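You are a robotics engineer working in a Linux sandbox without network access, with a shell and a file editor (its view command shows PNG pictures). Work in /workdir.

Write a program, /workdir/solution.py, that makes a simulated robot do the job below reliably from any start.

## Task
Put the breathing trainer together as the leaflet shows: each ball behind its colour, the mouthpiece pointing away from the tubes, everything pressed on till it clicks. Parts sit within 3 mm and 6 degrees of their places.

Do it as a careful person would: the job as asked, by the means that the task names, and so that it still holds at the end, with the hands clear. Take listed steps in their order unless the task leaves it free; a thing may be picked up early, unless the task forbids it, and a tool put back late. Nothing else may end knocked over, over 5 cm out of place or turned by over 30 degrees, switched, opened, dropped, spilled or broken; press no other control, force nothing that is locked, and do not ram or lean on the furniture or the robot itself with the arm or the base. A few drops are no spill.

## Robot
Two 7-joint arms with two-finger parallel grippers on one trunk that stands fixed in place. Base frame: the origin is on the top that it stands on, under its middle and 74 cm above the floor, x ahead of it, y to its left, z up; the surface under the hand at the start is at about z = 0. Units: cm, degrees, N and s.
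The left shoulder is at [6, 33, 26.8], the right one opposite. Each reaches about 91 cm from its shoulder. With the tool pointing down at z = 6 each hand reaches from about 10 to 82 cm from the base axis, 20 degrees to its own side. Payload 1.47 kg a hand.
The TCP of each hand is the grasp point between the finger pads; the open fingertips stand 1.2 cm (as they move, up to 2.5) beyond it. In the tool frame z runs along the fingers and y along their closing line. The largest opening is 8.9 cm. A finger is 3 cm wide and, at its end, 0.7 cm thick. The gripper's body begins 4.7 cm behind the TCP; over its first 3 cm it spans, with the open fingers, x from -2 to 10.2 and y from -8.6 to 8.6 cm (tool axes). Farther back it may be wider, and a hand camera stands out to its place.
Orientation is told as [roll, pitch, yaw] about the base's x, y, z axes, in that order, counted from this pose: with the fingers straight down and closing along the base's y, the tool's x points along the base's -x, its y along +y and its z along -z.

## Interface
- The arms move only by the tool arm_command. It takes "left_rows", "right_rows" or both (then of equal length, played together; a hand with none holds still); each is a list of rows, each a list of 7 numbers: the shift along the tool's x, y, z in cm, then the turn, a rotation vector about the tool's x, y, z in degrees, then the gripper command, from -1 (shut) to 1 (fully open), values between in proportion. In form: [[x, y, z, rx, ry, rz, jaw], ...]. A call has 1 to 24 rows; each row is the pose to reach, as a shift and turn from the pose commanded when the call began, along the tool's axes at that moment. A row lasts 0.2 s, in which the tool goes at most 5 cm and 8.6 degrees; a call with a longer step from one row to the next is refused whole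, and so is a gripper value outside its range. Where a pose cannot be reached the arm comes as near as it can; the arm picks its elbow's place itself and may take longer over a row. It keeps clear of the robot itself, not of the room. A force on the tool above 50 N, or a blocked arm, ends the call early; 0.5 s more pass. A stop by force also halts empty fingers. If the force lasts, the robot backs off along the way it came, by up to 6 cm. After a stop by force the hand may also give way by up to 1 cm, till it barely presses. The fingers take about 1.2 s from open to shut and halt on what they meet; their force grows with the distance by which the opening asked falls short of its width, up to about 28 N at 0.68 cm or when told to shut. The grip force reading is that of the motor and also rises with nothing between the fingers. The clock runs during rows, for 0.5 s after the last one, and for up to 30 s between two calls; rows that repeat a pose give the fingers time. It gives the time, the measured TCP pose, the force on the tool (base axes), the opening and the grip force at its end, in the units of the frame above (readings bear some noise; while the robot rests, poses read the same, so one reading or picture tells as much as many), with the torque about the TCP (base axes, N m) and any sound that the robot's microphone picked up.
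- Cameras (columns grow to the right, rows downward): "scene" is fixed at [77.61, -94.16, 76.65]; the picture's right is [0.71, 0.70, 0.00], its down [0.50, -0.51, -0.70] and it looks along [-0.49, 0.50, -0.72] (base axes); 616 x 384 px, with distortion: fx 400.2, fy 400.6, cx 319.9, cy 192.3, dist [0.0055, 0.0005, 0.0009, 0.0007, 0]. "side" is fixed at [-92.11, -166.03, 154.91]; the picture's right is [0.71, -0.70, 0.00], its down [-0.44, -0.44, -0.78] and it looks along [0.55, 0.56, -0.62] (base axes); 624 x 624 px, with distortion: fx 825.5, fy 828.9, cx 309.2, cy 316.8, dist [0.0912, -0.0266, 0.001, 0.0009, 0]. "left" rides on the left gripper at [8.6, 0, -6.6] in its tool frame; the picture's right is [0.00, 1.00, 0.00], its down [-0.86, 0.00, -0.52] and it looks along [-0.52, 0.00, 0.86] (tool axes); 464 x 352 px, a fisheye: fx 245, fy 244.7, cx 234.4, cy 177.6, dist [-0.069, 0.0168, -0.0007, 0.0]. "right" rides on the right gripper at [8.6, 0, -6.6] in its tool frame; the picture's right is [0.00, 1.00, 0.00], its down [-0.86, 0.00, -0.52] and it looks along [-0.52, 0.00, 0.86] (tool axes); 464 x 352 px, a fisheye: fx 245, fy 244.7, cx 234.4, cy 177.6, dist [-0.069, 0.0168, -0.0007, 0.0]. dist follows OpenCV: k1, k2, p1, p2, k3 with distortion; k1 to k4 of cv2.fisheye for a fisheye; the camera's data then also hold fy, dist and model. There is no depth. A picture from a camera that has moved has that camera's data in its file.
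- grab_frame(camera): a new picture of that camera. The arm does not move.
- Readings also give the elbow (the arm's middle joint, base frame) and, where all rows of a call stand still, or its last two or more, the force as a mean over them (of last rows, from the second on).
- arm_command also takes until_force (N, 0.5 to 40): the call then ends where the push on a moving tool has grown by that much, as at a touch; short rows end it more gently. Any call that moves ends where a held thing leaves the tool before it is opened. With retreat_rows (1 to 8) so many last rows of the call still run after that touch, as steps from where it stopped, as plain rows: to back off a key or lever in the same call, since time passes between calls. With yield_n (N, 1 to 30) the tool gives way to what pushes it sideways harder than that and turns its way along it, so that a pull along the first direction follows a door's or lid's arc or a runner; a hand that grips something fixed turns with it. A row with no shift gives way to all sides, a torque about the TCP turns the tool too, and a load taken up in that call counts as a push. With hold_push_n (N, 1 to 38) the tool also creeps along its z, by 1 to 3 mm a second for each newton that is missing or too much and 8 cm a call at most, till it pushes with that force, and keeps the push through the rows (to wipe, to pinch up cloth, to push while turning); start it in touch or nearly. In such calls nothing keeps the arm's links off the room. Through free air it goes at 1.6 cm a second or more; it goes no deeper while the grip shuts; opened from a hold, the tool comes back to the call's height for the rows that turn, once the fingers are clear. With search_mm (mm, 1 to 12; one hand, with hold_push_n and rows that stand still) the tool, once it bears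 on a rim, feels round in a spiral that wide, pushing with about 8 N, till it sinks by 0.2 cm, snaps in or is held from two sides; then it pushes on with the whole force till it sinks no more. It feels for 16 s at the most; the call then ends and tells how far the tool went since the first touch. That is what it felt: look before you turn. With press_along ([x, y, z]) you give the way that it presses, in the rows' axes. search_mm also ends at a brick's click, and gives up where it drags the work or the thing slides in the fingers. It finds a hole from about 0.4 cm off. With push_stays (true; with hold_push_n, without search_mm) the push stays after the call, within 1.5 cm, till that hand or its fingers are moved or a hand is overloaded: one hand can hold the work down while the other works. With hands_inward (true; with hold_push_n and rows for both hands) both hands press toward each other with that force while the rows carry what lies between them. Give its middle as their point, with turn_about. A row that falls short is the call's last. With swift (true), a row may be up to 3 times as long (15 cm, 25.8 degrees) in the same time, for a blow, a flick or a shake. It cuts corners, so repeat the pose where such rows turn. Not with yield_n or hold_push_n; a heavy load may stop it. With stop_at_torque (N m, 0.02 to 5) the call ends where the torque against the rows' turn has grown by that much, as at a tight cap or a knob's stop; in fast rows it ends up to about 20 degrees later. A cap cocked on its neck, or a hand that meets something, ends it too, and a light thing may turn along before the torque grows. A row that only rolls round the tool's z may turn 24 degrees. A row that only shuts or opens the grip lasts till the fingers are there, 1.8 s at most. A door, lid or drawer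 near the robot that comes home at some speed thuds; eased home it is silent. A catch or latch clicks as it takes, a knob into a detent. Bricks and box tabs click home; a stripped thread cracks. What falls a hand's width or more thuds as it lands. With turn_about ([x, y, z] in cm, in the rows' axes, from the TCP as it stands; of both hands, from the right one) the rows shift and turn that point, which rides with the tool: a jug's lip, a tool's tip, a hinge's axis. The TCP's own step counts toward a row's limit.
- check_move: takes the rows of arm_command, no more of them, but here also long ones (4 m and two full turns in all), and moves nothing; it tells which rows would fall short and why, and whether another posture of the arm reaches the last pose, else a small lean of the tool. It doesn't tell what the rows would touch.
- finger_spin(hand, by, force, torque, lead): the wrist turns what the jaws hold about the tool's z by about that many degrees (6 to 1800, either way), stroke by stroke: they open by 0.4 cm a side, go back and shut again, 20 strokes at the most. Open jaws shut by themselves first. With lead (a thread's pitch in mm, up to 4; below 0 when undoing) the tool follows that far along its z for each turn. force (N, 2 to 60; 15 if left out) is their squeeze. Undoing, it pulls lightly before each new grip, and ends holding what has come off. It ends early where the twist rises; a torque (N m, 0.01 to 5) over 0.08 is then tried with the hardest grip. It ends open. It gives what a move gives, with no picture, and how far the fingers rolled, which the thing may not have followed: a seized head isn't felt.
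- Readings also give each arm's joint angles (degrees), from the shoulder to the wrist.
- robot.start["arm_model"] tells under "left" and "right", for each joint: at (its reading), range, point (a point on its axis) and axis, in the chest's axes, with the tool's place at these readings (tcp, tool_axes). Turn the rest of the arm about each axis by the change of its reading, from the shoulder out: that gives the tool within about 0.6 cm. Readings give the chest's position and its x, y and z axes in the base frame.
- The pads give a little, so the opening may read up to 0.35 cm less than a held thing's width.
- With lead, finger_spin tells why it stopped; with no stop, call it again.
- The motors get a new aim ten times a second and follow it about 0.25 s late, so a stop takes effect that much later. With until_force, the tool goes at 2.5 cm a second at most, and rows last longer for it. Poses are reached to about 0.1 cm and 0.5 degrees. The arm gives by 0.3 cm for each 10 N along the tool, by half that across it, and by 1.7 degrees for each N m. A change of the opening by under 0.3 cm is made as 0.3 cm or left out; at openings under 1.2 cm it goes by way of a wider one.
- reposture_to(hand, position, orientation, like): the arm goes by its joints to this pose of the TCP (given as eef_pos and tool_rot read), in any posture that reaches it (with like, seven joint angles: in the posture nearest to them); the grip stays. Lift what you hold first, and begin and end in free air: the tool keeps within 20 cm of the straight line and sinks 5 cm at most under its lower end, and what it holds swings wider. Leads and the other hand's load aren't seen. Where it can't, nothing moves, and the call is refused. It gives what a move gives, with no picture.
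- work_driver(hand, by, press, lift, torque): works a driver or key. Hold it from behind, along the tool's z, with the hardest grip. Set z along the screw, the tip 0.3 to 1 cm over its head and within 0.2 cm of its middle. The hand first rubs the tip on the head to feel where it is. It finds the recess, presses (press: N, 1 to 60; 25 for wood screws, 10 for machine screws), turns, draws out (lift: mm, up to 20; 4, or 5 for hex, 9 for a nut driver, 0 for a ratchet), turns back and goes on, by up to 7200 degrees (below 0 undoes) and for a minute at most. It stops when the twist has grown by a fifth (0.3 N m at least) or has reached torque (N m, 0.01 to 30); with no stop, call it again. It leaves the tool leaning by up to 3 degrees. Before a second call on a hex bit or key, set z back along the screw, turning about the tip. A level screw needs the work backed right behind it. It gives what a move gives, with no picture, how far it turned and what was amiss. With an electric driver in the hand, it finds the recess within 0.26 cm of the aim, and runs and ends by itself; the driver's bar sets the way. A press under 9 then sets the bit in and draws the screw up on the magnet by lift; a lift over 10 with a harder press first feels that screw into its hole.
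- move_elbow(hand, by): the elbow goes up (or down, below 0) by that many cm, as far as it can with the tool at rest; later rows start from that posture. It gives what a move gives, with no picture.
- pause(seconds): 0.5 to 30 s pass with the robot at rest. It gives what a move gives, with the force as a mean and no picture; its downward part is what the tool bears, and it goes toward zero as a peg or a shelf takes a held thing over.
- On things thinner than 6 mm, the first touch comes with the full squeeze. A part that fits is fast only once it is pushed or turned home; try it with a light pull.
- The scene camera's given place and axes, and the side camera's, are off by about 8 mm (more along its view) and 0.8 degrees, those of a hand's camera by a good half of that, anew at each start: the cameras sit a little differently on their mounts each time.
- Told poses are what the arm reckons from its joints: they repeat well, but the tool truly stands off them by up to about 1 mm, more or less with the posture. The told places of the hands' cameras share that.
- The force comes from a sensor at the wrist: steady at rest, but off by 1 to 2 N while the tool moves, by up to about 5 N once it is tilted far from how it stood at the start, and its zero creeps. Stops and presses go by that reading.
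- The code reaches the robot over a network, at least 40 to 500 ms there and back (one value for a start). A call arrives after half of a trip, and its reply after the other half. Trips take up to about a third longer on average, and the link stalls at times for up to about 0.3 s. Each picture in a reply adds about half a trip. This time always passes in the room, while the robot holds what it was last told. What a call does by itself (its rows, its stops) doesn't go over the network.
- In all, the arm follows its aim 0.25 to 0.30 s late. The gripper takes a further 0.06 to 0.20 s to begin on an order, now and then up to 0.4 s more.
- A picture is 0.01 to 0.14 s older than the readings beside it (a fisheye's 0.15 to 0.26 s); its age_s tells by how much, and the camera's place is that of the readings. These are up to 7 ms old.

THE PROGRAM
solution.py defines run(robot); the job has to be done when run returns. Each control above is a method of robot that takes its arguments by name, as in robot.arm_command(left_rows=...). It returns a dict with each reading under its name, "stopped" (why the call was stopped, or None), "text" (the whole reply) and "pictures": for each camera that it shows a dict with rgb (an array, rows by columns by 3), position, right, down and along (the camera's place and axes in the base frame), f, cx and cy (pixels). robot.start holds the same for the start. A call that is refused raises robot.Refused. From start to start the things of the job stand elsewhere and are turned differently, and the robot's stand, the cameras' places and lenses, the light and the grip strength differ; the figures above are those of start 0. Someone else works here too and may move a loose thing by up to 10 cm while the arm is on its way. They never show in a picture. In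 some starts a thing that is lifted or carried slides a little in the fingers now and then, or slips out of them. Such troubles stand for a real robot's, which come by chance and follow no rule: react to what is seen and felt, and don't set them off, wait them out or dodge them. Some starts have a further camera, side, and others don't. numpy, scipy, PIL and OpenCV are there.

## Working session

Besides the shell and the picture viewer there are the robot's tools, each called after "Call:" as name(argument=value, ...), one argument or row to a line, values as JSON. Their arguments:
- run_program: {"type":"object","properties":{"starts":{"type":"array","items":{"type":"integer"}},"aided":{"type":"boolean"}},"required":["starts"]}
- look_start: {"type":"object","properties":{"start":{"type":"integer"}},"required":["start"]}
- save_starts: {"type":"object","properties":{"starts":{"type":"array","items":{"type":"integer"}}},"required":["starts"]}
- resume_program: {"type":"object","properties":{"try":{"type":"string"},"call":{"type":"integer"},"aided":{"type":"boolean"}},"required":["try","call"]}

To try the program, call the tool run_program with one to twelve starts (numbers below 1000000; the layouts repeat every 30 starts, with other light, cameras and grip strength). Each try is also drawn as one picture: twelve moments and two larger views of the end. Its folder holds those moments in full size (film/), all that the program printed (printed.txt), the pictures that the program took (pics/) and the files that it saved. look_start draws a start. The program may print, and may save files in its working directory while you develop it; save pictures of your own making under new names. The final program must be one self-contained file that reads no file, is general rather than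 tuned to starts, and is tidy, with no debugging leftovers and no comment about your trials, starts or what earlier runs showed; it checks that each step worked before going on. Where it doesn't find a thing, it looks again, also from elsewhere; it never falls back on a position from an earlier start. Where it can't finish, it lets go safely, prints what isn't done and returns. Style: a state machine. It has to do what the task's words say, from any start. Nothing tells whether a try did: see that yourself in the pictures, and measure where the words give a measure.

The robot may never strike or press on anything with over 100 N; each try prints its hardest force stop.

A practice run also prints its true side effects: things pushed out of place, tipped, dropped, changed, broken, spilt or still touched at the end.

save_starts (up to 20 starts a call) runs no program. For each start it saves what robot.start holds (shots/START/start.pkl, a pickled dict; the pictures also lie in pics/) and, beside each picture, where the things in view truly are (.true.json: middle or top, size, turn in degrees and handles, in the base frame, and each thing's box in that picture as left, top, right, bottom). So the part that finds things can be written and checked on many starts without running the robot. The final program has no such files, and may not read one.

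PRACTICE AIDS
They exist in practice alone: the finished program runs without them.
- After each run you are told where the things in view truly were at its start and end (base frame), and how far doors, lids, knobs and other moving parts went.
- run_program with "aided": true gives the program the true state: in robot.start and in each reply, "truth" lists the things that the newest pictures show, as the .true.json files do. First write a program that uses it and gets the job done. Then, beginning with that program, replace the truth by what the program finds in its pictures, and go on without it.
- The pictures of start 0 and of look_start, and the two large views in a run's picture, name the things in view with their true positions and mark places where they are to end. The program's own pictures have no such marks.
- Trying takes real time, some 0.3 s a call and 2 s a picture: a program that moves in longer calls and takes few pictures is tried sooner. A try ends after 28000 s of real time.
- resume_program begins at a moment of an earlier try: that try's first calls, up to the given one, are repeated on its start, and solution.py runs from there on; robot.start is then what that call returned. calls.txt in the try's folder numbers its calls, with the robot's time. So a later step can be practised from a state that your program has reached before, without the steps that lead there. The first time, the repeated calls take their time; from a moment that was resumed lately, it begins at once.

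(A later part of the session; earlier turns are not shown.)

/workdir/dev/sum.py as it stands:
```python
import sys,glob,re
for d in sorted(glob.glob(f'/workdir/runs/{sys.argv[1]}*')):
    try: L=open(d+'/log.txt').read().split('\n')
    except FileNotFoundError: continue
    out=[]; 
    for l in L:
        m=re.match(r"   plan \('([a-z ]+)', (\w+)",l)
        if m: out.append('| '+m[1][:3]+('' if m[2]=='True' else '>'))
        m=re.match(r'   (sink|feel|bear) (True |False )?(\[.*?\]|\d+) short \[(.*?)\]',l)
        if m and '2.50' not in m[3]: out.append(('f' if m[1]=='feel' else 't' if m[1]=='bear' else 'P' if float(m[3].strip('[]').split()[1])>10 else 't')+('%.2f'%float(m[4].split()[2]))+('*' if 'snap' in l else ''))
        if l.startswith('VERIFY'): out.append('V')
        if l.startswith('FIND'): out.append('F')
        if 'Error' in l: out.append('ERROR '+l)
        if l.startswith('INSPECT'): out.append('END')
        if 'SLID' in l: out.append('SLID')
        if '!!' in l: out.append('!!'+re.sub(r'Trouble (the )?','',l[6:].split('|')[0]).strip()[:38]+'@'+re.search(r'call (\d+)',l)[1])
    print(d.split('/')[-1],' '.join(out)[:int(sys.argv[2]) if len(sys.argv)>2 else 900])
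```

Call:
run_program(
  starts=[86,67,92,87,66,68,69,70],
  aided=true,
)

```text
start 86: the program ran to its end; ended at 698 s after 420 calls; force stops 0; side effects: none; picture: runs/024_start86/film.png
truly, at the start (base frame, cm): trainer base middle [22.5, -52.2, 6.9], turned -163.0 degrees; red ball middle [21.3, -43.1, 1.1], turned 175.0 degrees; yellow ball middle [22.0, -19.3, 1.7], turned 178.0 degrees; green ball middle [21.7, -25.3, 1.7], turned 178.0 degrees; clear tube middle [30.0, -19.6, 6.4], turned 178.0 degrees; clear tube middle [29.7, -25.6, 6.4], turned 178.0 degrees; clear tube middle [29.5, -31.6, 6.4], turned 178.0 degrees; trainer cover middle [43.8, -76.2, 0.9], turned -167.0 degrees; air filter middle [38.8, -55.4, 1.9], turned 40.0 degrees; mouthpiece middle [15.7, -67.6, 1.2], turned 8.0 degrees; blue lead middle [38.5, -10.3, 0.2]; red lead middle [38.4, -1.3, 0.2]; blue plug middle [23.7, -8.0, 0.6], turned -90.0 degrees; red plug middle [23.7, -3.6, 0.6], turned -90.0 degrees; blue plug middle [23.7, -12.6, 0.6], turned -90.0 degrees; red plug middle [23.7, 1.0, 0.6], turned -90.0 degrees
truly, at the end (base frame, cm): trainer base middle [29.9, -48.1, 6.9], turned 60.0 degrees; red ball middle [25.4, -51.2, 2.7], turned -98.0 degrees; yellow ball middle [27.4, -47.8, 2.7], turned 103.0 degrees; green ball middle [29.2, -44.6, 2.7], turned -154.0 degrees; clear tube middle [29.2, -44.5, 7.4], turned 136.0 degrees; clear tube middle [27.3, -47.8, 7.4], turned -165.0 degrees; clear tube middle [25.4, -51.1, 7.4], turned -179.0 degrees; trainer cover middle [27.9, -46.9, 13.4], turned 61.0 degrees; air filter middle [34.9, -45.4, 3.5], turned 71.0 degrees; mouthpiece middle [35.9, -45.9, 6.0], turned 62.0 degrees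; leaflet middle [55.8, -39.9, 13.3], turned -83.0 degrees; filter holder middle [27.0, -64.0, 0.5], turned -90.0 degrees; peg drainer middle [25.7, -25.4, 1.0], turned -92.0 degrees; blue plug middle [23.7, -12.6, 0.6], turned -90.0 degrees; blue lead middle [38.5, -10.3, 0.2]
pick: the base is not where it was
The breathing trainer is put together.

start 67: the program ran to its end; ended at 597 s after 382 calls; force stops 0; side effects: none; picture: runs/024_start67/film.png
truly, at the start (base frame, cm): trainer base middle [30.0, -4.5, 6.9], turned 179.0 degrees; red ball middle [23.0, 6.0, 1.7], turned 180.0 degrees; yellow ball middle [23.0, 18.0, 1.7], turned 180.0 degrees; green ball middle [23.0, 12.0, 1.7], turned 180.0 degrees; clear tube middle [31.0, 18.0, 6.4], turned 180.0 degrees; clear tube middle [31.0, 12.0, 6.4], turned 180.0 degrees; clear tube middle [31.0, 6.0, 6.4], turned 180.0 degrees; trainer cover middle [38.2, -24.1, 0.9], turned -104.0 degrees; air filter middle [11.5, -7.5, 1.9], turned -80.0 degrees; mouthpiece middle [21.4, -16.3, 1.2], turned 101.0 degrees; peg drainer middle [27.0, 12.0, 1.0], turned -90.0 degrees; leaflet middle [59.3, -19.5, 13.3], turned -92.0 degrees; blue lead middle [38.5, 29.7, 0.2]; blue plug middle [23.7, 27.4, 0.6], turned -90.0 degrees; blue plug middle [23.7, 32.0, 0.6], turned -90.0 degrees; filter holder middle [27.0, -24.0, 0.5], turned -90.0 degrees
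truly, at the end (base frame, cm): trainer base middle [30.1, -4.8, 6.9], turned 179.0 degrees; red ball middle [35.0, -7.3, 2.7], turned -29.0 degrees; yellow ball middle [31.2, -7.3, 2.7], turned 90.0 degrees; green ball middle [27.4, -7.1, 2.7], turned -14.0 degrees; clear tube middle [27.4, -7.2, 7.4], turned -151.0 degrees; clear tube middle [31.2, -7.2, 7.4], turned -46.0 degrees; clear tube middle [35.0, -7.3, 7.4], turned 89.0 degrees; trainer cover middle [30.1, -7.2, 13.4], turned 179.0 degrees; air filter middle [25.3, -1.8, 3.5], turned 40.0 degrees; mouthpiece middle [25.4, -0.7, 6.0], turned 179.0 degrees; peg drainer middle [27.0, 11.9, 1.0], turned -90.0 degrees; filter holder middle [27.0, -24.0, 0.5], turned -90.0 degrees; blue plug middle [23.7, 27.4, 0.6], turned -90.0 degrees; leaflet middle [59.3, -19.5, 13.3], turned -92.0 degrees; blue lead middle [38.5, 29.7, 0.2]; blue plug middle [23.7, 32.0, 0.6], turned -90.0 degrees
The breathing trainer is put together.

start 92: the program ran to its end; ended at 574 s after 377 calls; force stops 0; side effects: none; picture: runs/024_start92/film.png
truly, at the start (base frame, cm): trainer base middle [16.8, -8.2, 6.9], turned 12.0 degrees; red ball middle [21.9, 7.5, 1.7], turned -149.0 degrees; yellow ball middle [15.7, 17.8, 1.7], turned -149.0 degrees; green ball middle [18.8, 12.6, 1.7], turned -149.0 degrees; clear tube middle [22.6, 21.9, 6.4], turned -149.0 degrees; clear tube middle [25.7, 16.7, 6.4], turned -149.0 degrees; clear tube middle [28.8, 11.6, 6.4], turned -149.0 degrees; trainer cover middle [28.4, -25.0, 0.9], turned 89.0 degrees; air filter middle [2.2, -15.9, 1.9], turned 179.0 degrees; mouthpiece middle [16.4, -20.8, 1.2], turned 8.0 degrees; leaflet middle [49.9, -15.1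, 13.3], turned -91.0 degrees; blue lead middle [33.5, 34.7, 0.2]; peg drainer middle [22.3, 14.7, 1.0], turned -59.0 degrees; red lead middle [33.4, 43.7, 0.2]; blue plug middle [18.7, 32.4, 0.6], turned -90.0 degrees; blue plug middle [18.7, 37.0, 0.6], turned -90.0 degrees
truly, at the end (base frame, cm): trainer base middle [16.9, -8.1, 6.9], turned 12.0 degrees; red ball middle [11.6, -6.7, 2.7], turned -165.0 degrees; yellow ball middle [15.3, -5.9, 2.7], turned 121.0 degrees; green ball middle [19.0, -5.2, 2.7], turned 45.0 degrees; clear tube middle [19.1, -5.2, 7.4], turned 56.0 degrees; clear tube middle [15.3, -6.0, 7.4], turned -94.0 degrees; clear tube middle [11.6, -6.8, 7.4], turned -63.0 degrees; trainer cover middle [16.4, -5.8, 13.4], turned 11.0 degrees; air filter middle [22.2, -10.1, 3.5], turned -19.0 degrees; mouthpiece middle [22.4, -11.1, 6.0], turned 11.0 degrees; filter holder middle [22.0, -19.0, 0.5], turned -90.0 degrees; leaflet middle [49.9, -15.1, 13.3], turned -91.0 degrees; peg drainer middle [22.2, 14.7, 1.0], turned -59.0 degrees
The breathing trainer is put together.

start 87: the program ran to its end; ended at 509 s after 319 calls; force stops 0; side effects: none; picture: runs/024_start87/film.png
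truly, at the start (base frame, cm): trainer base middle [19.9, -54.1, 6.9], turned -11.0 degrees; red ball middle [24.2, -38.4, 1.7], turned -157.0 degrees; yellow ball middle [19.6, -27.4, 1.7], turned -157.0 degrees; green ball middle [21.9, -32.9, 1.7], turned -157.0 degrees; clear tube middle [27.0, -24.3, 6.4], turned -157.0 degrees; clear tube middle [29.3, -29.8, 6.4], turned -157.0 degrees; clear tube middle [31.6, -35.3, 6.4], turned -157.0 degrees; trainer cover middle [36.6, -58.6, 0.9], turned 76.0 degrees; air filter middle [4.9, -61.1, 1.9], turned -143.0 degrees; mouthpiece middle [20.6, -78.5, 1.6], turned -86.0 degrees; red lead middle [33.4, -6.3, 0.2]; blue lead middle [33.4, -15.3, 0.2]; lead chart middle [54.1, 11.0, 8.9], turned -90.0 degrees; filter holder middle [22.0, -69.0, 0.5], turned -90.0 degrees; red plug middle [18.7, -8.6, 0.6], turned -90.0 degrees; blue plug middle [18.7, -13.0, 0.6], turned -90.0 degrees
truly, at the end (base frame, cm): trainer base middle [20.2, -54.2, 6.9], turned -13.0 degrees; red ball middle [16.0, -50.8, 2.7], turned 22.0 degrees; yellow ball middle [19.6, -51.6, 2.7], turned -94.0 degrees; green ball middle [23.3, -52.4, 2.7], turned -173.0 degrees; clear tube middle [23.4, -52.4, 7.4], turned -178.0 degrees; clear tube middle [19.6, -51.6, 7.4], turned -134.0 degrees; clear tube middle [15.9, -50.7, 7.4], turned 168.0 degrees; trainer cover middle [20.7, -51.8, 13.4], turned -12.0 degrees; air filter middle [24.2, -58.2, 3.5], turned 174.0 degrees; mouthpiece middle [23.9, -59.2, 6.0], turned -13.0 degrees; filter holder middle [22.0, -69.0, 0.5], turned -90.0 degrees; leaflet middle [53.8, -56.1, 13.3], turned -89.0 degrees; peg drainer middle [25.5, -31.4, 1.0], turned -67.0 degrees
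The breathing trainer is put together.

start 66: the program ran to its end; ended at 636 s after 364 calls; force stops 0; side effects: none; picture: runs/024_start66/film.png
truly, at the start (base frame, cm): trainer base middle [30.3, -47.2, 6.9], turned 95.0 degrees; red ball middle [16.9, -29.6, 1.7], turned 150.0 degrees; yellow ball middle [22.8, -19.2, 1.7], turned 150.0 degrees; green ball middle [19.9, -24.4, 1.7], turned 150.0 degrees; clear tube middle [29.8, -23.2, 6.4], turned 150.0 degrees; clear tube middle [26.8, -28.4, 6.4], turned 150.0 degrees; clear tube middle [23.8, -33.6, 6.4], turned 150.0 degrees; trainer cover middle [44.9, -69.3, 0.9], turned -88.0 degrees; air filter middle [17.2, -48.3, 1.9], turned -22.0 degrees; mouthpiece middle [27.1, -71.9, 1.6], turned -72.0 degrees; red lead middle [38.4, -1.3, 0.2]; blue lead middle [38.5, -10.3, 0.2]; red plug middle [23.7, -3.6, 0.6], turned -90.0 degrees; blue plug middle [23.7, -8.0, 0.6], turned -90.0 degrees; red plug middle [23.7, 1.0, 0.6], turned -90.0 degrees; blue plug middle [23.7, -12.6, 0.6], turned -90.0 degrees
truly, at the end (base frame, cm): trainer base middle [29.7, -47.8, 6.9], turned 120.0 degrees; red ball middle [30.1, -53.3, 2.7], turned -29.0 degrees; yellow ball middle [28.1, -49.9, 2.7], turned -9.0 degrees; green ball middle [26.3, -46.7, 2.7], turned -159.0 degrees; clear tube middle [26.3, -46.6, 7.4], turned 45.0 degrees; clear tube middle [28.2, -49.9, 7.4], turned 75.0 degrees; clear tube middle [30.1, -53.2, 7.4], turned 105.0 degrees; trainer cover middle [27.6, -49.0, 13.4], turned 120.0 degrees; air filter middle [29.9, -42.1, 3.5], turned 123.0 degrees; mouthpiece middle [30.8, -41.6, 6.0], turned 119.0 degrees; leaflet middle [51.3, -36.9, 13.3], turned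 -88.0 degrees; peg drainer middle [23.3, -26.4, 1.0], turned -120.0 degrees; filter holder middle [27.0, -64.0, 0.5], turned -90.0 degrees; blue plug middle [23.7, -12.6, 0.6], turned -90.0 degrees; blue lead middle [38.5, -10.3, 0.2]; blue plug middle [23.7, -8.0, 0.6], turned -90.0 degrees
The breathing trainer is put together.

start 68: the program ran to its end; ended at 531 s after 370 calls; force stops 0; side effects: none; picture: runs/024_start68/film.png
truly, at the start (base frame, cm): trainer base middle [23.1, -46.0, 6.9], turned -63.0 degrees; red ball middle [26.9, -26.8, 1.7], turned 171.0 degrees; yellow ball middle [28.8, -15.0, 1.7], turned 171.0 degrees; green ball middle [27.9, -20.9, 1.7], turned 171.0 degrees; clear tube middle [36.7, -16.3, 6.4], turned 171.0 degrees; clear tube middle [35.8, -22.2, 6.4], turned 171.0 degrees; clear tube middle [34.8, -28.1, 6.4], turned 171.0 degrees; trainer cover middle [38.7, -56.2, 0.9], turned -81.0 degrees; air filter middle [17.5, -65.2, 1.9], turned -111.0 degrees; mouthpiece middle [24.5, -70.4, 1.2], turned -117.0 degrees; blue lead middle [38.5, -5.3, 0.2]; red lead middle [38.4, 3.7, 0.2]; peg drainer middle [31.8, -21.6, 1.0], turned -99.0 degrees; blue plug middle [23.7, -7.6, 0.6], turned -90.0 degrees; blue plug middle [23.7, -3.0, 0.6], turned -90.0 degrees; red plug middle [23.7, 1.4, 0.6], turned -90.0 degrees
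truly, at the end (base frame, cm): trainer base middle [23.1, -45.9, 6.9], turned -63.0 degrees; red ball middle [23.1, -40.4, 2.7], turned 116.0 degrees; yellow ball middle [24.7, -43.9, 2.7], turned 111.0 degrees; green ball middle [26.5, -47.3, 2.7], turned 97.0 degrees; clear tube middle [26.5, -47.2, 7.4], turned 101.0 degrees; clear tube middle [24.7, -43.9, 7.4], turned 71.0 degrees; clear tube middle [23.0, -40.5, 7.4], turned -168.0 degrees; trainer cover middle [25.2, -44.8, 13.4], turned -63.0 degrees; air filter middle [22.6, -51.6, 3.5], turned 111.0 degrees; mouthpiece middle [21.7, -52.0, 6.0], turned -62.0 degrees; filter holder middle [27.0, -59.0, 0.5], turned -90.0 degrees; leaflet middle [55.2, -50.9, 13.3], turned -86.0 degrees; peg drainer middle [31.8, -21.6, 1.0], turned -99.0 degrees
pick: the cover is not where it was
The breathing trainer is put together.

start 69: the program ran to its end; ended at 604 s after 337 calls; force stops 0; side effects: none; picture: runs/024_start69/film.png
truly, at the start (base frame, cm): trainer base middle [22.6, -32.0, 6.9], turned 85.0 degrees; red ball middle [16.5, -17.9, 1.7], turned -159.0 degrees; yellow ball middle [12.2, -6.7, 1.7], turned -159.0 degrees; green ball middle [14.7, -15.4, 1.7], turned -11.0 degrees; clear tube middle [19.7, -3.8, 6.4], turned -159.0 degrees; clear tube middle [21.8, -9.4, 6.4], turned -159.0 degrees; clear tube middle [24.0, -15.0, 6.4], turned -159.0 degrees; trainer cover middle [36.3, -60.5, 0.9], turned -17.0 degrees; air filter middle [33.0, -28.7, 1.9], turned 46.0 degrees; mouthpiece middle [20.1, -60.1, 1.6], turned -52.0 degrees; leaflet middle [53.1, -25.3, 13.3], turned -95.0 degrees; blue lead middle [33.5, 4.7, 0.2]; peg drainer middle [18.1, -10.9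, 1.0], turned -69.0 degrees; blue plug middle [18.7, 2.4, 0.6], turned -90.0 degrees; red lead middle [33.4, 13.7, 0.2]; filter holder middle [22.0, -49.0, 0.5], turned -90.0 degrees
truly, at the end (base frame, cm): trainer base middle [22.6, -32.2, 6.9], turned 86.0 degrees; red ball middle [19.9, -37.0, 2.7], turned 89.0 degrees; yellow ball middle [20.2, -33.1, 2.7], turned 179.0 degrees; green ball middle [20.5, -29.3, 2.7], turned 2.0 degrees; clear tube middle [20.2, -33.1, 7.4], turned -109.0 degrees; clear tube middle [19.9, -36.9, 7.4], turned 116.0 degrees; clear tube middle [20.4, -29.3, 7.4], turned -124.0 degrees; trainer cover middle [20.2, -32.0, 13.4], turned 86.0 degrees; air filter middle [26.0, -27.6, 3.5], turned 27.0 degrees; mouthpiece middle [27.0, -27.7, 6.0], turned 85.0 degrees; filter holder middle [22.0, -49.0, 0.5], turned -90.0 degrees; peg drainer middle [18.8, -11.1, 1.0], turned -68.0 degrees; leaflet middle [53.1, -25.3, 13.3], turned -95.0 degrees; blue plug middle [18.7, 2.4, 0.6], turned -90.0 degrees; blue lead middle [33.5, 4.7, 0.2]; blue plug middle [18.7, 7.0, 0.6], turned -90.0 degrees
pick: the tube is not where it was
The breathing trainer is put together.

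start 70: the program ran to its end; ended at 460 s after 321 calls; force stops 0; side effects: none; picture: runs/024_start70/film.png
truly, at the start (base frame, cm): trainer base middle [36.4, -42.7, 6.9], turned 14.0 degrees; red ball middle [18.7, -28.0, 1.7], turned -175.0 degrees; yellow ball middle [17.8, -16.0, 1.7], turned -175.0 degrees; green ball middle [18.3, -22.0, 1.7], turned -175.0 degrees; clear tube middle [25.8, -15.4, 6.4], turned -175.0 degrees; clear tube middle [26.2, -21.4, 6.4], turned -175.0 degrees; clear tube middle [26.7, -27.4, 6.4], turned -175.0 degrees; trainer cover middle [35.8, -64.9, 0.9], turned -112.0 degrees; air filter middle [21.7, -43.4, 1.9], turned -31.0 degrees; mouthpiece middle [27.3, -65.8, 1.6], turned -77.0 degrees; blue lead middle [38.5, -0.3, 0.2]; red lead middle [38.4, 8.7, 0.2]; blue plug middle [23.7, -2.6, 0.6], turned -90.0 degrees; blue plug middle [23.7, 2.0, 0.6], turned -90.0 degrees; red plug middle [23.7, 6.4, 0.6], turned -90.0 degrees; red plug middle [23.7, 11.0, 0.6], turned -90.0 degrees
truly, at the end (base frame, cm): trainer base middle [36.6, -42.5, 6.9], turned 13.0 degrees; red ball middle [31.4, -41.4, 2.7], turned -100.0 degrees; yellow ball middle [35.0, -40.4, 2.7], turned -133.0 degrees; green ball middle [38.7, -39.5, 2.7], turned -176.0 degrees; clear tube middle [38.7, -39.6, 7.4], turned -76.0 degrees; clear tube middle [35.0, -40.4, 7.4], turned 134.0 degrees; clear tube middle [31.3, -41.3, 7.4], turned -122.0 degrees; trainer cover middle [36.1, -40.2, 13.4], turned 14.0 degrees; air filter middle [42.0, -44.3, 3.5], turned -19.0 degrees; mouthpiece middle [42.2, -45.4, 6.0], turned 13.0 degrees; leaflet middle [59.5, -33.0, 13.3], turned -92.0 degrees; filter holder middle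 [27.0, -54.0, 0.5], turned -90.0 degrees; peg drainer middle [22.2, -21.7, 1.0], turned -86.0 degrees
The breathing trainer is put together.
```

```bash
cd /workdir && python3 dev/sum.py 024 1500 && wc -l src/*.py solution.py
```

```text
024_start66 F | bas> V | bas> | tub t0.10 P0.04* | tub t0.10 P-0.02* | tub t0.13 P-0.00* | red | yel SLID SLID | gre SLID | cov SLID t0.16 P0.17 P-0.02* F | fil t0.10 P-0.01* | mou SLID t0.53 SLID P0.05* END
024_start67 F | tub t0.08 P-0.02* | tub t0.17 P0.04* | tub t0.15 P0.02* | red | yel | gre | cov t0.13 P0.03* F | fil t0.13 P0.02* | mou> V | mou> | mou> | mou t0.70 P0.03* END
024_start68 F | tub t0.13 P0.02* | tub t0.12 P-0.01* | tub t0.13 P-0.00* | red | yel | gre | cov !!cover is not where it was@227 F | cov t0.21 P0.10* F | fil t0.15 P0.04* | mou> V | mou> | mou t0.66 P0.12* END
024_start69 F | tub !!tube is not where it was@49 | tub t0.06 P-0.01* | tub t0.72 t0.11 P0.03* F | tub t0.08 P-0.02* | red | yel | gre | cov t0.18 P0.04* | fil t0.15 P0.03* | mou t0.90 t0.52 SLID P0.28 P-0.32* END
024_start70 F | tub t0.10 P-0.03* | tub t0.08 P-0.01* | tub t0.09 P0.05* | red | yel | gre | cov t0.52 f0.02* F | fil t0.14 P0.03* | mou t0.54 P0.03* END
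024_start86 F | bas> V | bas> !!base is not where it was@57 F | bas> | tub t0.10 P-0.02* | tub t0.11 P0.02* | tub t0.13 P0.04* | red | yel | gre | cov t0.16 P0.09* | fil t0.15 P0.04* | mou> V | mou> | mou> | mou t0.53 SLID P0.08* END
024_start87 F | tub t0.10 P-0.01* | tub t0.11 P0.01* | tub t0.06 P0.00* | red | yel | gre | cov t0.55 f-0.02* F | fil t0.17 P0.06* | mou t0.51 SLID P-0.06* END
024_start92 F | tub t0.14 P0.01* | tub t0.60 t0.13 P0.03* | tub t0.57 t0.67 t0.55 t0.09 P-0.01* | red | yel | gre | cov t0.16 P0.01* F | fil t0.18 P0.07* | mou> V | mou> | mou t0.58 P0.06* END
   142 src/a_geometry.py
   125 src/b_body.py
   159 src/c_arm.py
   330 src/d_vision.py
   112 src/e_parts.py
   271 src/f_scene.py
   339 src/g_plan.py
   450 src/h_job.py
  2004 solution.py
  3932 total
```

```bash
cd /workdir && cat src/a_geometry.py src/b_body.py src/c_arm.py
```

```text
"""Puts the breathing trainer together with the right arm and its hand camera.

Lengths are in cm, angles in degrees, forces in N. A pose is a 4 x 4 matrix.
"""
import re
from collections import namedtuple
from contextlib import suppress
from enum import Enum, auto
from functools import lru_cache
from itertools import compress, cycle, islice, permutations, product

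import cv2
import numpy as np
from numpy.linalg import inv, norm
from scipy import ndimage
from scipy.spatial import ConvexHull
from scipy.spatial.transform import Rotation


class Trouble(Exception):
    """A step did not go as it should."""


# ---------------------------------------------------------------- geometry

UP = np.array([0.0, 0.0, 1.0])


def rot_z(angle):
    c, s = np.cos(np.radians(angle)), np.sin(np.radians(angle))
    turn = np.zeros(np.shape(angle) + (3, 3))
    turn[..., 0, 0], turn[..., 0, 1], turn[..., 1, 0], turn[..., 1, 1], turn[..., 2, 2] = c, -s, s, c, 1
    return turn


def rot_y(angle):
    c, s = np.cos(np.radians(angle)), np.sin(np.radians(angle))
    turn = np.zeros(np.shape(angle) + (3, 3))
    turn[..., 0, 0], turn[..., 0, 2], turn[..., 2, 0], turn[..., 2, 2], turn[..., 1, 1] = c, s, -s, c, 1
    return turn


def rot_vector(vector):
    return Rotation.from_rotvec(vector, degrees=True).as_matrix()


def pose(position=(0, 0, 0), turn=np.eye(3)):
    result = np.eye(4)
    result[:3, :3], result[:3, 3] = turn, position
    return result


def level(x=0.0, y=0.0, z=0.0, yaw=0.0):
    return pose((x, y, z), rot_z(yaw))


def shifted(frame, shift):
    return pose(frame[:3, 3] + shift, frame[:3, :3])


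def apply(frame, points):
    return np.asarray(points, float) @ frame[:3, :3].T + frame[:3, 3]


def unit(vectors):
    return vectors / (norm(vectors, axis=-1, keepdims=True) + 1e-12)


def bearing(vector):
    return np.degrees(np.arctan2(vector[1], vector[0]))


def wrap(angle):
    return (angle + 180) % 360 - 180


def between(first, second):
    """The angle between two directions."""
    return np.degrees(np.arccos(np.clip(unit(first) @ unit(second), -1, 1)))


def apart(first, second):
    """The distance between the origins of two poses."""
    return norm(first[:3, 3] - second[:3, 3])


def step_between(first, second):
    """Shift and rotation vector from one pose to another, in the axes of the first."""
    change = inv(first) @ second
    return np.r_[change[:3, 3], Rotation.from_matrix(change[:3, :3]).as_rotvec(degrees=True)]


def circle(radius, z=0.0, x=0.0, y=0.0, count=32):
    angles = np.linspace(0, 2 * np.pi, count, endpoint=False)
    return np.c_[x + radius * np.cos(angles), y + radius * np.sin(angles), np.full(count, z)]


# A solid is a rectangle, grown by a radius and drawn out along its z: a box or a cylinder.
Solid = namedtuple("Solid", "frame half radius")


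def box(length, width, bottom, top, x=0.0, y=0.0):
    return Solid(level(x, y, (bottom + top) / 2), (length / 2, width / 2, (top - bottom) / 2), 0.0)


def cylinder(radius, bottom, top, x=0.0, y=0.0):
    return Solid(level(x, y, (bottom + top) / 2), (0.0, 0.0, (top - bottom) / 2), radius)


def put(frame, solids):
    return [solid._replace(frame=frame @ solid.frame) for solid in solids]


def skin(solids, spacing=1.3):
    """Points spread over the sides of some solids."""
    points = []
    for frame, half, radius in solids:
        xs, ys, zs = (np.linspace(-h, h, int(2 * h / spacing) + 2) for h in half)
        rim = circle(radius, count=8)[:, :2] if radius else [
            (x, y) for x in xs for y in ys if abs(x) == half[0] or abs(y) == half[1]]
        points.append(apply(frame, [(x, y, z) for x, y in rim for z in zs]))
    return np.vstack(points)


class Obstacles:
    """Tells how far points are from the nearest of some solids."""

    def __init__(self, solids):
        frames = np.array([inv(solid.frame) for solid in solids], np.float32)
        self.turns = frames[:, :3, :3].transpose(1, 2, 0)
        self.shifts = frames[:, :3, 3].T
        self.halves = np.array([solid.half for solid in solids], np.float32).T
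        self.radii = np.array([solid.radius for solid in solids], np.float32)

    def distance(self, points):
        flat = points.reshape(-1, 3).astype(np.float32)
        x, y, z = (abs(flat @ self.turns[i] + self.shifts[i]) - self.halves[i] for i in range(3))
        side = np.sqrt(x.clip(0) ** 2 + y.clip(0) ** 2) + np.minimum(np.maximum(x, y), 0) - self.radii
        total = np.sqrt(side.clip(0) ** 2 + z.clip(0) ** 2) + np.minimum(np.maximum(side, z), 0)
        return total.min(axis=1).reshape(points.shape[:-1])


# ---------------------------------------------------------------- the robot's body

SHOULDER = np.array([6.0, -33.0, 26.8])
UPPER_ARM = np.array([5.25, 0.0, 29.3])
FOREARM = np.array([-7.75, 0.0, 34.25])
HAND = np.array([-7.6, 0.0, 24.68])
JOINT_LOW = np.array([-165, -110, -60, 5, -130, 8, -163])
JOINT_HIGH = np.array([165, 110, 60, 176, 130, 170, 163])
RAISED_JOINTS = np.array([-22.0, 0.0, 112.0, 0.0, 90.0])
CAMERA = pose((8.6, 0.0, -6.6), rot_y(-31.1) @ rot_z(90))
WIDEST_GAP = 8.9
PAD_HALF_WIDTH = 1.5

ROBOT_SOLIDS = [
    cylinder(4.9, 0, 32, 6, -33), cylinder(6.4, 0, 1.6, 6, -33), box(5, 6, 0, 6, -1, -33),
    cylinder(9, 14, 62, 6, 33), cylinder(6.4, 0, 14, 6, 33), cylinder(8, 14, 45, 8.6, 40),
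    cylinder(5.2, 0, 7.5), box(22, 5.2, 7, 10.2, -3.6),
    Solid(pose((-11, 0, 53.5), rot_y(-14.8)), (0.0, 0.0, 45.0), 2.4),
]

# Balls (x, y, z, radius) that fill the links, by the number of the joint that carries them.
SHOULDER_BALLS = {2: [(0, 7.5, 0, 4.7), (0, 7.5, 4, 4.7), (0, 7, 8, 4.7), (0, 0, 6, 4.3), (0, 3, 12, 4.5),
                      (0, 0, 16, 4.5), (0, 0, 21, 4.5)]}
ARM_BALLS = {4: [(0, 0, 0, 4.6), (0, -7, 0, 4.6), (-4, -6, 7, 4.2), (-7.75, 0, 14, 4.2)],
             5: [(0, 0, -15, 4.0), (0, -3, -10, 4.0), (0, -5.5, -5, 3.8), (0, -5.5, 0, 3.8)],
             6: [(0, 0, 0, 4.0), (-7.6, 0, -1, 4.2), (-7.6, 0, 4, 4.0)]}


def tool_turn(heading, lean=0.0):
    """Fingers down, the camera toward the heading, the wrist leaning toward the camera's side."""
    return rot_z(heading) @ rot_y(lean) @ np.diag([1.0, -1.0, -1.0])


def link_poses(joints):
    """The pose of each link of the right arm; the last one is the tool's."""
    turns = [np.eye(3)]
    for number, angle in enumerate(joints + np.r_[np.zeros(6), 180]):
        turns.append(turns[-1] @ (rot_y if number % 2 else rot_z)(angle))
    elbow = SHOULDER + turns[3] @ UPPER_ARM
    wrist = elbow + turns[4] @ FOREARM
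    origins = [SHOULDER] * 3 + [elbow] * 2 + [wrist] * 2 + [wrist + turns[6] @ HAND]
    return [pose(origin, turn) for origin, turn in zip(origins, turns)]


def posture(tool):
    """The least twisted joint angles that give this tool pose, or None."""
    q7 = np.arange(-162.0, 163.0, 2.0)
    hand = tool[:3, :3] @ rot_z(-q7 - 180)
    reach = tool[:3, 3] - hand @ HAND - SHOULDER
    upper, fore = norm(UPPER_ARM), norm(FOREARM)
    bend = ((reach ** 2).sum(axis=1) - upper ** 2 - fore ** 2) / (2 * upper * fore)
    q4 = np.degrees(np.arccos(bend.clip(-1, 1)) + np.arctan2(*UPPER_ARM[::2]) - np.arctan2(*FOREARM[::2]))
    in_forearm = rot_y(-q4) @ UPPER_ARM + FOREARM
    in_hand = np.einsum("nji,nj->ni", hand, reach)
    share = in_forearm[:, 2] / np.hypot(in_hand[:, 0], in_hand[:, 2])
    solvable = (abs(bend) < 1) & (abs(share) < 1)
    found = []
    for branch in (1, -1):
        q6 = wrap(np.degrees(np.arctan2(-in_hand[:, 0], in_hand[:, 2]) + branch * np.arccos(share.clip(-1, 1))))
        q5 = wrap(bearing(in_forearm.T) - bearing(np.einsum("nij,nj->in", rot_y(q6), in_hand)))
        turn = hand @ rot_y(-q6) @ rot_z(-q5) @ rot_y(-q4)
        sign = np.where(turn[:, 2, 0] < 0, 1, -1)
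        q1 = bearing(sign * turn[:, :2, 2].T)
        q2 = sign * np.degrees(np.arccos(turn[:, 2, 2].clip(-1, 1)))
        q3 = bearing([-sign * turn[:, 2, 0], sign * turn[:, 2, 1]])
        joints = np.c_[q1, q2, q3, q4, q5, q6, q7]
        found += list(joints[solvable & ((joints > JOINT_LOW) & (joints < JOINT_HIGH)).all(axis=1)])
    return found[np.argmin(strain(np.array(found)))] if found else None


def strain(joints):
    """How awkward a posture is; 0 is at ease."""
    size = abs(joints.T)
    return (size[2] + 0.3 * size[4] + 2 * (size[6] - 135).clip(0) + 3 * (size[3] - 168).clip(0)
            + 2 * (25 - size[5]).clip(0)) / 40


def tip_reach(gap):
    """How far the fingertips stand beyond the TCP at an opening."""
    return np.sqrt(5.5 ** 2 - (gap / 2 - 0.9) ** 2) - 3.0


@lru_cache(maxsize=None)
def hand_balls(gap):
    """Balls (x, y, z, radius, wanted clearance) that fill the hand, in the tool's frame."""
    half, tip = gap / 2, tip_reach(gap)
    elbow_y, elbow_z = 3.6 + 0.81 * half, -3.8 - 0.67 * half
    quarter = [(x, half + y, tip, 0, 0.12) for x in (0, PAD_HALF_WIDTH) for y in (0, 0.7)]
    quarter += [(x, half + r, tip - back, r, 0.15) for x, r, back in (
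        (0.4, 0.4, 0.6), (1.1, 0.4, 0.6), (0.3, 0.55, 1.4), (0.95, 0.55, 1.4),
        (0, 0.65, 2.3), (0.85, 0.65, 2.3), (0, 0.7, 3.3), (0.8, 0.7, 3.3))]
    quarter += [(0.5, y, z, 1.2, 0.3) for y, z in np.linspace((half + 1.3, tip - 4.7), (elbow_y, elbow_z), 3)]
    quarter += [(0.5, (elbow_y + 3.5) / 2, elbow_z - 1.8, 1.3, 0.3), (0, 1, -6.7, 2.1, 0.4), (0, 3, -6.7, 2.1, 0.4),
                (0, 2, -10, 3.1, 0.5), (0, 1.3, -14, 3.7, 0.8), (0, 0, -18, 4.0, 1.0)]
    balls = {(sx * x, sy * y, *rest) for x, y, *rest in quarter for sx in (1, -1) for sy in (1, -1)}
    balls |= {(-5.2, y, z, 0.6, 0.5) for y in (-1.2, 1.2) for z in (-8.2, -10.8)}
    balls |= {(8.9, 0, -8, 1.9, 0.6), (6.8, 0, -9.6, 1.4, 0.6), (4.8, 0, -11, 1.4, 0.6)}
    return np.array(sorted(balls), float)


def link_balls(links, table):
    return np.vstack([np.c_[apply(links[number], np.array(balls)[:, :3]), np.array(balls)[:, 3]]
                      for number, balls in table.items()])


def hand_room(tools, balls, obstacles):
    """The clearance to spare at each of some tool poses; below 0 there is too little."""
    tools = np.array(tools)
    points = np.einsum("nij,kj->nki", tools[:, :3, :3], balls[:, :3]) + tools[:, None, :3, 3]
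    needed = balls[:, 3] + balls[:, 4]
    to_table = (points[..., 2] - needed).min(axis=1)
    room = (obstacles.distance(points) - needed).min(axis=1)
    return np.where(to_table < 0, np.minimum(to_table, room), room)


def arm_room(joints, balls, obstacles):
    """The clearance to spare between the arm and the room, and between its own two ends."""
    links = link_poses(joints)
    arm, shoulder = link_balls(links, ARM_BALLS), link_balls(links, SHOULDER_BALLS)
    to_room = np.minimum(obstacles.distance(arm[:, :3]), arm[:, 2]) - arm[:, 3] - 1.2
    far_end = np.vstack([arm[-5:], np.c_[apply(links[7], balls[:, :3]), balls[:, 3]]])
    to_self = norm(far_end[:, None, :3] - shoulder[:, :3], axis=2) - far_end[:, 3:] - shoulder[:, 3] - 1.0
    return min(to_room.min(), to_self.min())


# ---------------------------------------------------------------- driving the arm

READING_TO_TOOL = np.diag([-1.0, 1.0, -1.0])
# The left arm folds up and turns round to the back, where it leaves the right one the most room.
LEFT_ARM_WAY = (
    {"position": [26.0, 58.0, 42.0], "orientation": [0.0, 0.0, -120.0]},
    {"position": [1.7, 57.0, 46.0], "orientation": [0.0, 0.0, -80.0], "like": [-100, -45, 0, 120, 0, 105, 0]},
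    {"position": [-33.0, 47.0, 46.0], "orientation": [0.0, 0.0, -20.0], "like": [-160, -8, 0, 85, 0, 105, 0]})
START_HEIGHT = 38.0
MOST_ROWS = 24
TOUCH = 6.0
GIVE = 0.05
SEARCH_MM = 6


class NoWay(Trouble):
    """The arm cannot get to a posture."""


def tool_pose(reading, hand):
    turn = Rotation.from_euler("xyz", reading[hand + "_tool_rot"], degrees=True).as_matrix()
    return pose(reading[hand + "_eef_pos"], turn @ READING_TO_TOOL)


def straight_rows(step, jaw, pace):
    count = int(max(norm(step[:3]) / pace, norm(step[3:]) / 6)) + 1
    return [[*map(float, step * (row + 1) / count), jaw] for row in range(count)]


class Arm:
    """The right arm and its latest readings. While it holds a part, every call checks the hold."""

    def __init__(self, robot):
        self.robot = robot
        self.jaw = 1.0
        self.held_width = None
        self.clicked = False
        self._note(robot.start)

    def _note(self, reply):
        self.tool = tool_pose(reply, "right")
        self.joints = np.array(reply["right_joint angles"], float)
        self.gap = reply["right_finger_gap"]
        self.force = np.array(reply["right_ft_force"], float)
        self.torque = np.array(reply["right_torque"], float) * 100
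        self.clicked |= bool(re.search(r"heard:.*(snap|click)", reply.get("text", "")))
        if self.held_width and self.gap < self.held_width - 0.7:
            self.held_width = None
            raise Trouble("the part slipped out of the fingers")
        return not reply.get("stopped")

    def _command(self, rows, **options):
        return self._note(self.robot.arm_command(right_rows=rows, **options))

    def rise_and_park_left(self):
        for hand in ("left", "right"):
            tool = tool_pose(self.robot.start, hand)
            rise = step_between(tool, shifted(tool, UP * max(START_HEIGHT - tool[2, 3], 0)))
            self._note(self.robot.arm_command(**{hand + "_rows": straight_rows(rise, 1.0, 2.5)}))
        for station in LEFT_ARM_WAY:
            self._note(self.robot.reposture_to(hand="left", **station))

    def glide(self, goal, touch=None, pace=2.0):
        """Goes straight to a pose; False if a touch or a block ended the move."""
        options = {"until_force": touch} if touch else {}
        for _ in range(4):
            rows = straight_rows(step_between(self.tool, goal), self.jaw, pace)
            if not self._command(rows[:MOST_ROWS], **options):
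                return False
            if len(rows) <= MOST_ROWS:
                break
        return True

    def reach(self, goal, touch=None, within=0.25, tip=(0, 0, 0)):
        """Goes straight to a pose and makes sure that a point of the tool, its tip, is there."""
        target = apply(goal, tip)
        for _ in range(4):
            if not self.glide(goal, touch):
                raise Trouble("the hand met something on its way")
            miss, twist = target - apply(self.tool, tip), norm(step_between(self.tool, goal)[3:])
            if twist < 0.9:
                if norm(miss) < within:
                    return
                goal = shifted(self.tool, miss)
        if norm(miss) > within + 0.25 or twist > 2.5:
            raise Trouble("the arm fell short of a pose")

    def land(self, goal):
        """Comes down gently on a pose; a light touch just short of it will do."""
        if self.glide(goal, TOUCH):
            self.reach(goal, TOUCH, within=0.15)
        elif apart(self.tool, goal) < 0.35:
            self.ease_off()
        else:
            raise Trouble("the hand met something on its way down")

    def sink(self, depth, force):
        """Goes slowly straight down till it pushes with a force; False if it met none within the depth."""
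        step = step_between(self.tool, shifted(self.tool, -UP * (depth + force * GIVE)))
        pace = max(0.08, norm(step) / (MOST_ROWS - 1))
        return not self._command(straight_rows(step, self.jaw, pace), until_force=force)

    def bear_down(self, depth, tip):
        """Leans lightly on what lies below. Tells where it bears, as a level step from a point of the tool."""
        floor, free_force, free_torque = self.tool[2, 3] - depth, self.force, self.torque
        self.sink(depth, 2.5)
        for _ in range(8):
            push = self.force[2] - free_force[2]
            if push > TOUCH or self.clicked or self.tool[2, 3] < floor:
                break
            self.glide(shifted(self.tool, -UP * (TOUCH + 2 - push) * GIVE * 0.8))
        force = self.force - free_force
        torque = self.torque - free_torque - np.cross(self.tool[:3, :3] @ tip, force)
        return np.array([-torque[1], torque[0]]) / max(force[2], TOUCH)

    def feel_in(self, force):
        """Feels round for the opening that the held part bears on, and presses the part down into it."""
        self._command([[0, 0, 0, 0, 0, 0, self.jaw]] * 4, hold_push_n=force, search_mm=SEARCH_MM,
                      press_along=(-UP @ self.tool[:3, :3]).tolist())

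    def ease_off(self):
        """Rises till the hand no longer presses."""
        for _ in range(3):
            if self.force[2] > 3:
                self.glide(shifted(self.tool, UP * (self.force[2] - 1) * GIVE * 0.7))

    def swing(self, joints):
        """Goes by the joints to a posture; False if the robot finds no way."""
        tool = link_poses(joints)[7]
        angles = Rotation.from_matrix(tool[:3, :3] @ READING_TO_TOOL).as_euler("xyz", degrees=True)
        try:
            reply = self.robot.reposture_to(hand="right", position=tool[:3, 3].tolist(),
                                            orientation=angles.tolist(), like=joints.tolist())
        except self.robot.Refused:
            return False
        if not self._note(reply):
            raise Trouble("the arm was stopped in mid-swing")
        return True

    def open_to(self, gap):
        self.held_width = None
        self.jaw = float(min(gap / WIDEST_GAP, 1) * 2 - 1)
        self._command([[0, 0, 0, 0, 0, 0, self.jaw]] * 2)

    def close_on(self, width):
        self.jaw = -1.0
        self._command([[0, 0, 0, 0, 0, 0, self.jaw]] * 3)
        if not width - 0.5 < self.gap < width + 0.3:
            raise Trouble(f"the fingers closed to {self.gap:.1f} cm, not {width:.1f}")
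        self.held_width = self.gap

    def wait(self, seconds):
        self._note(self.robot.pause(seconds=seconds))

    def picture(self):
        self.wait(0.5)
        return self.robot.grab_frame(camera="right")["pictures"]["right"]
```

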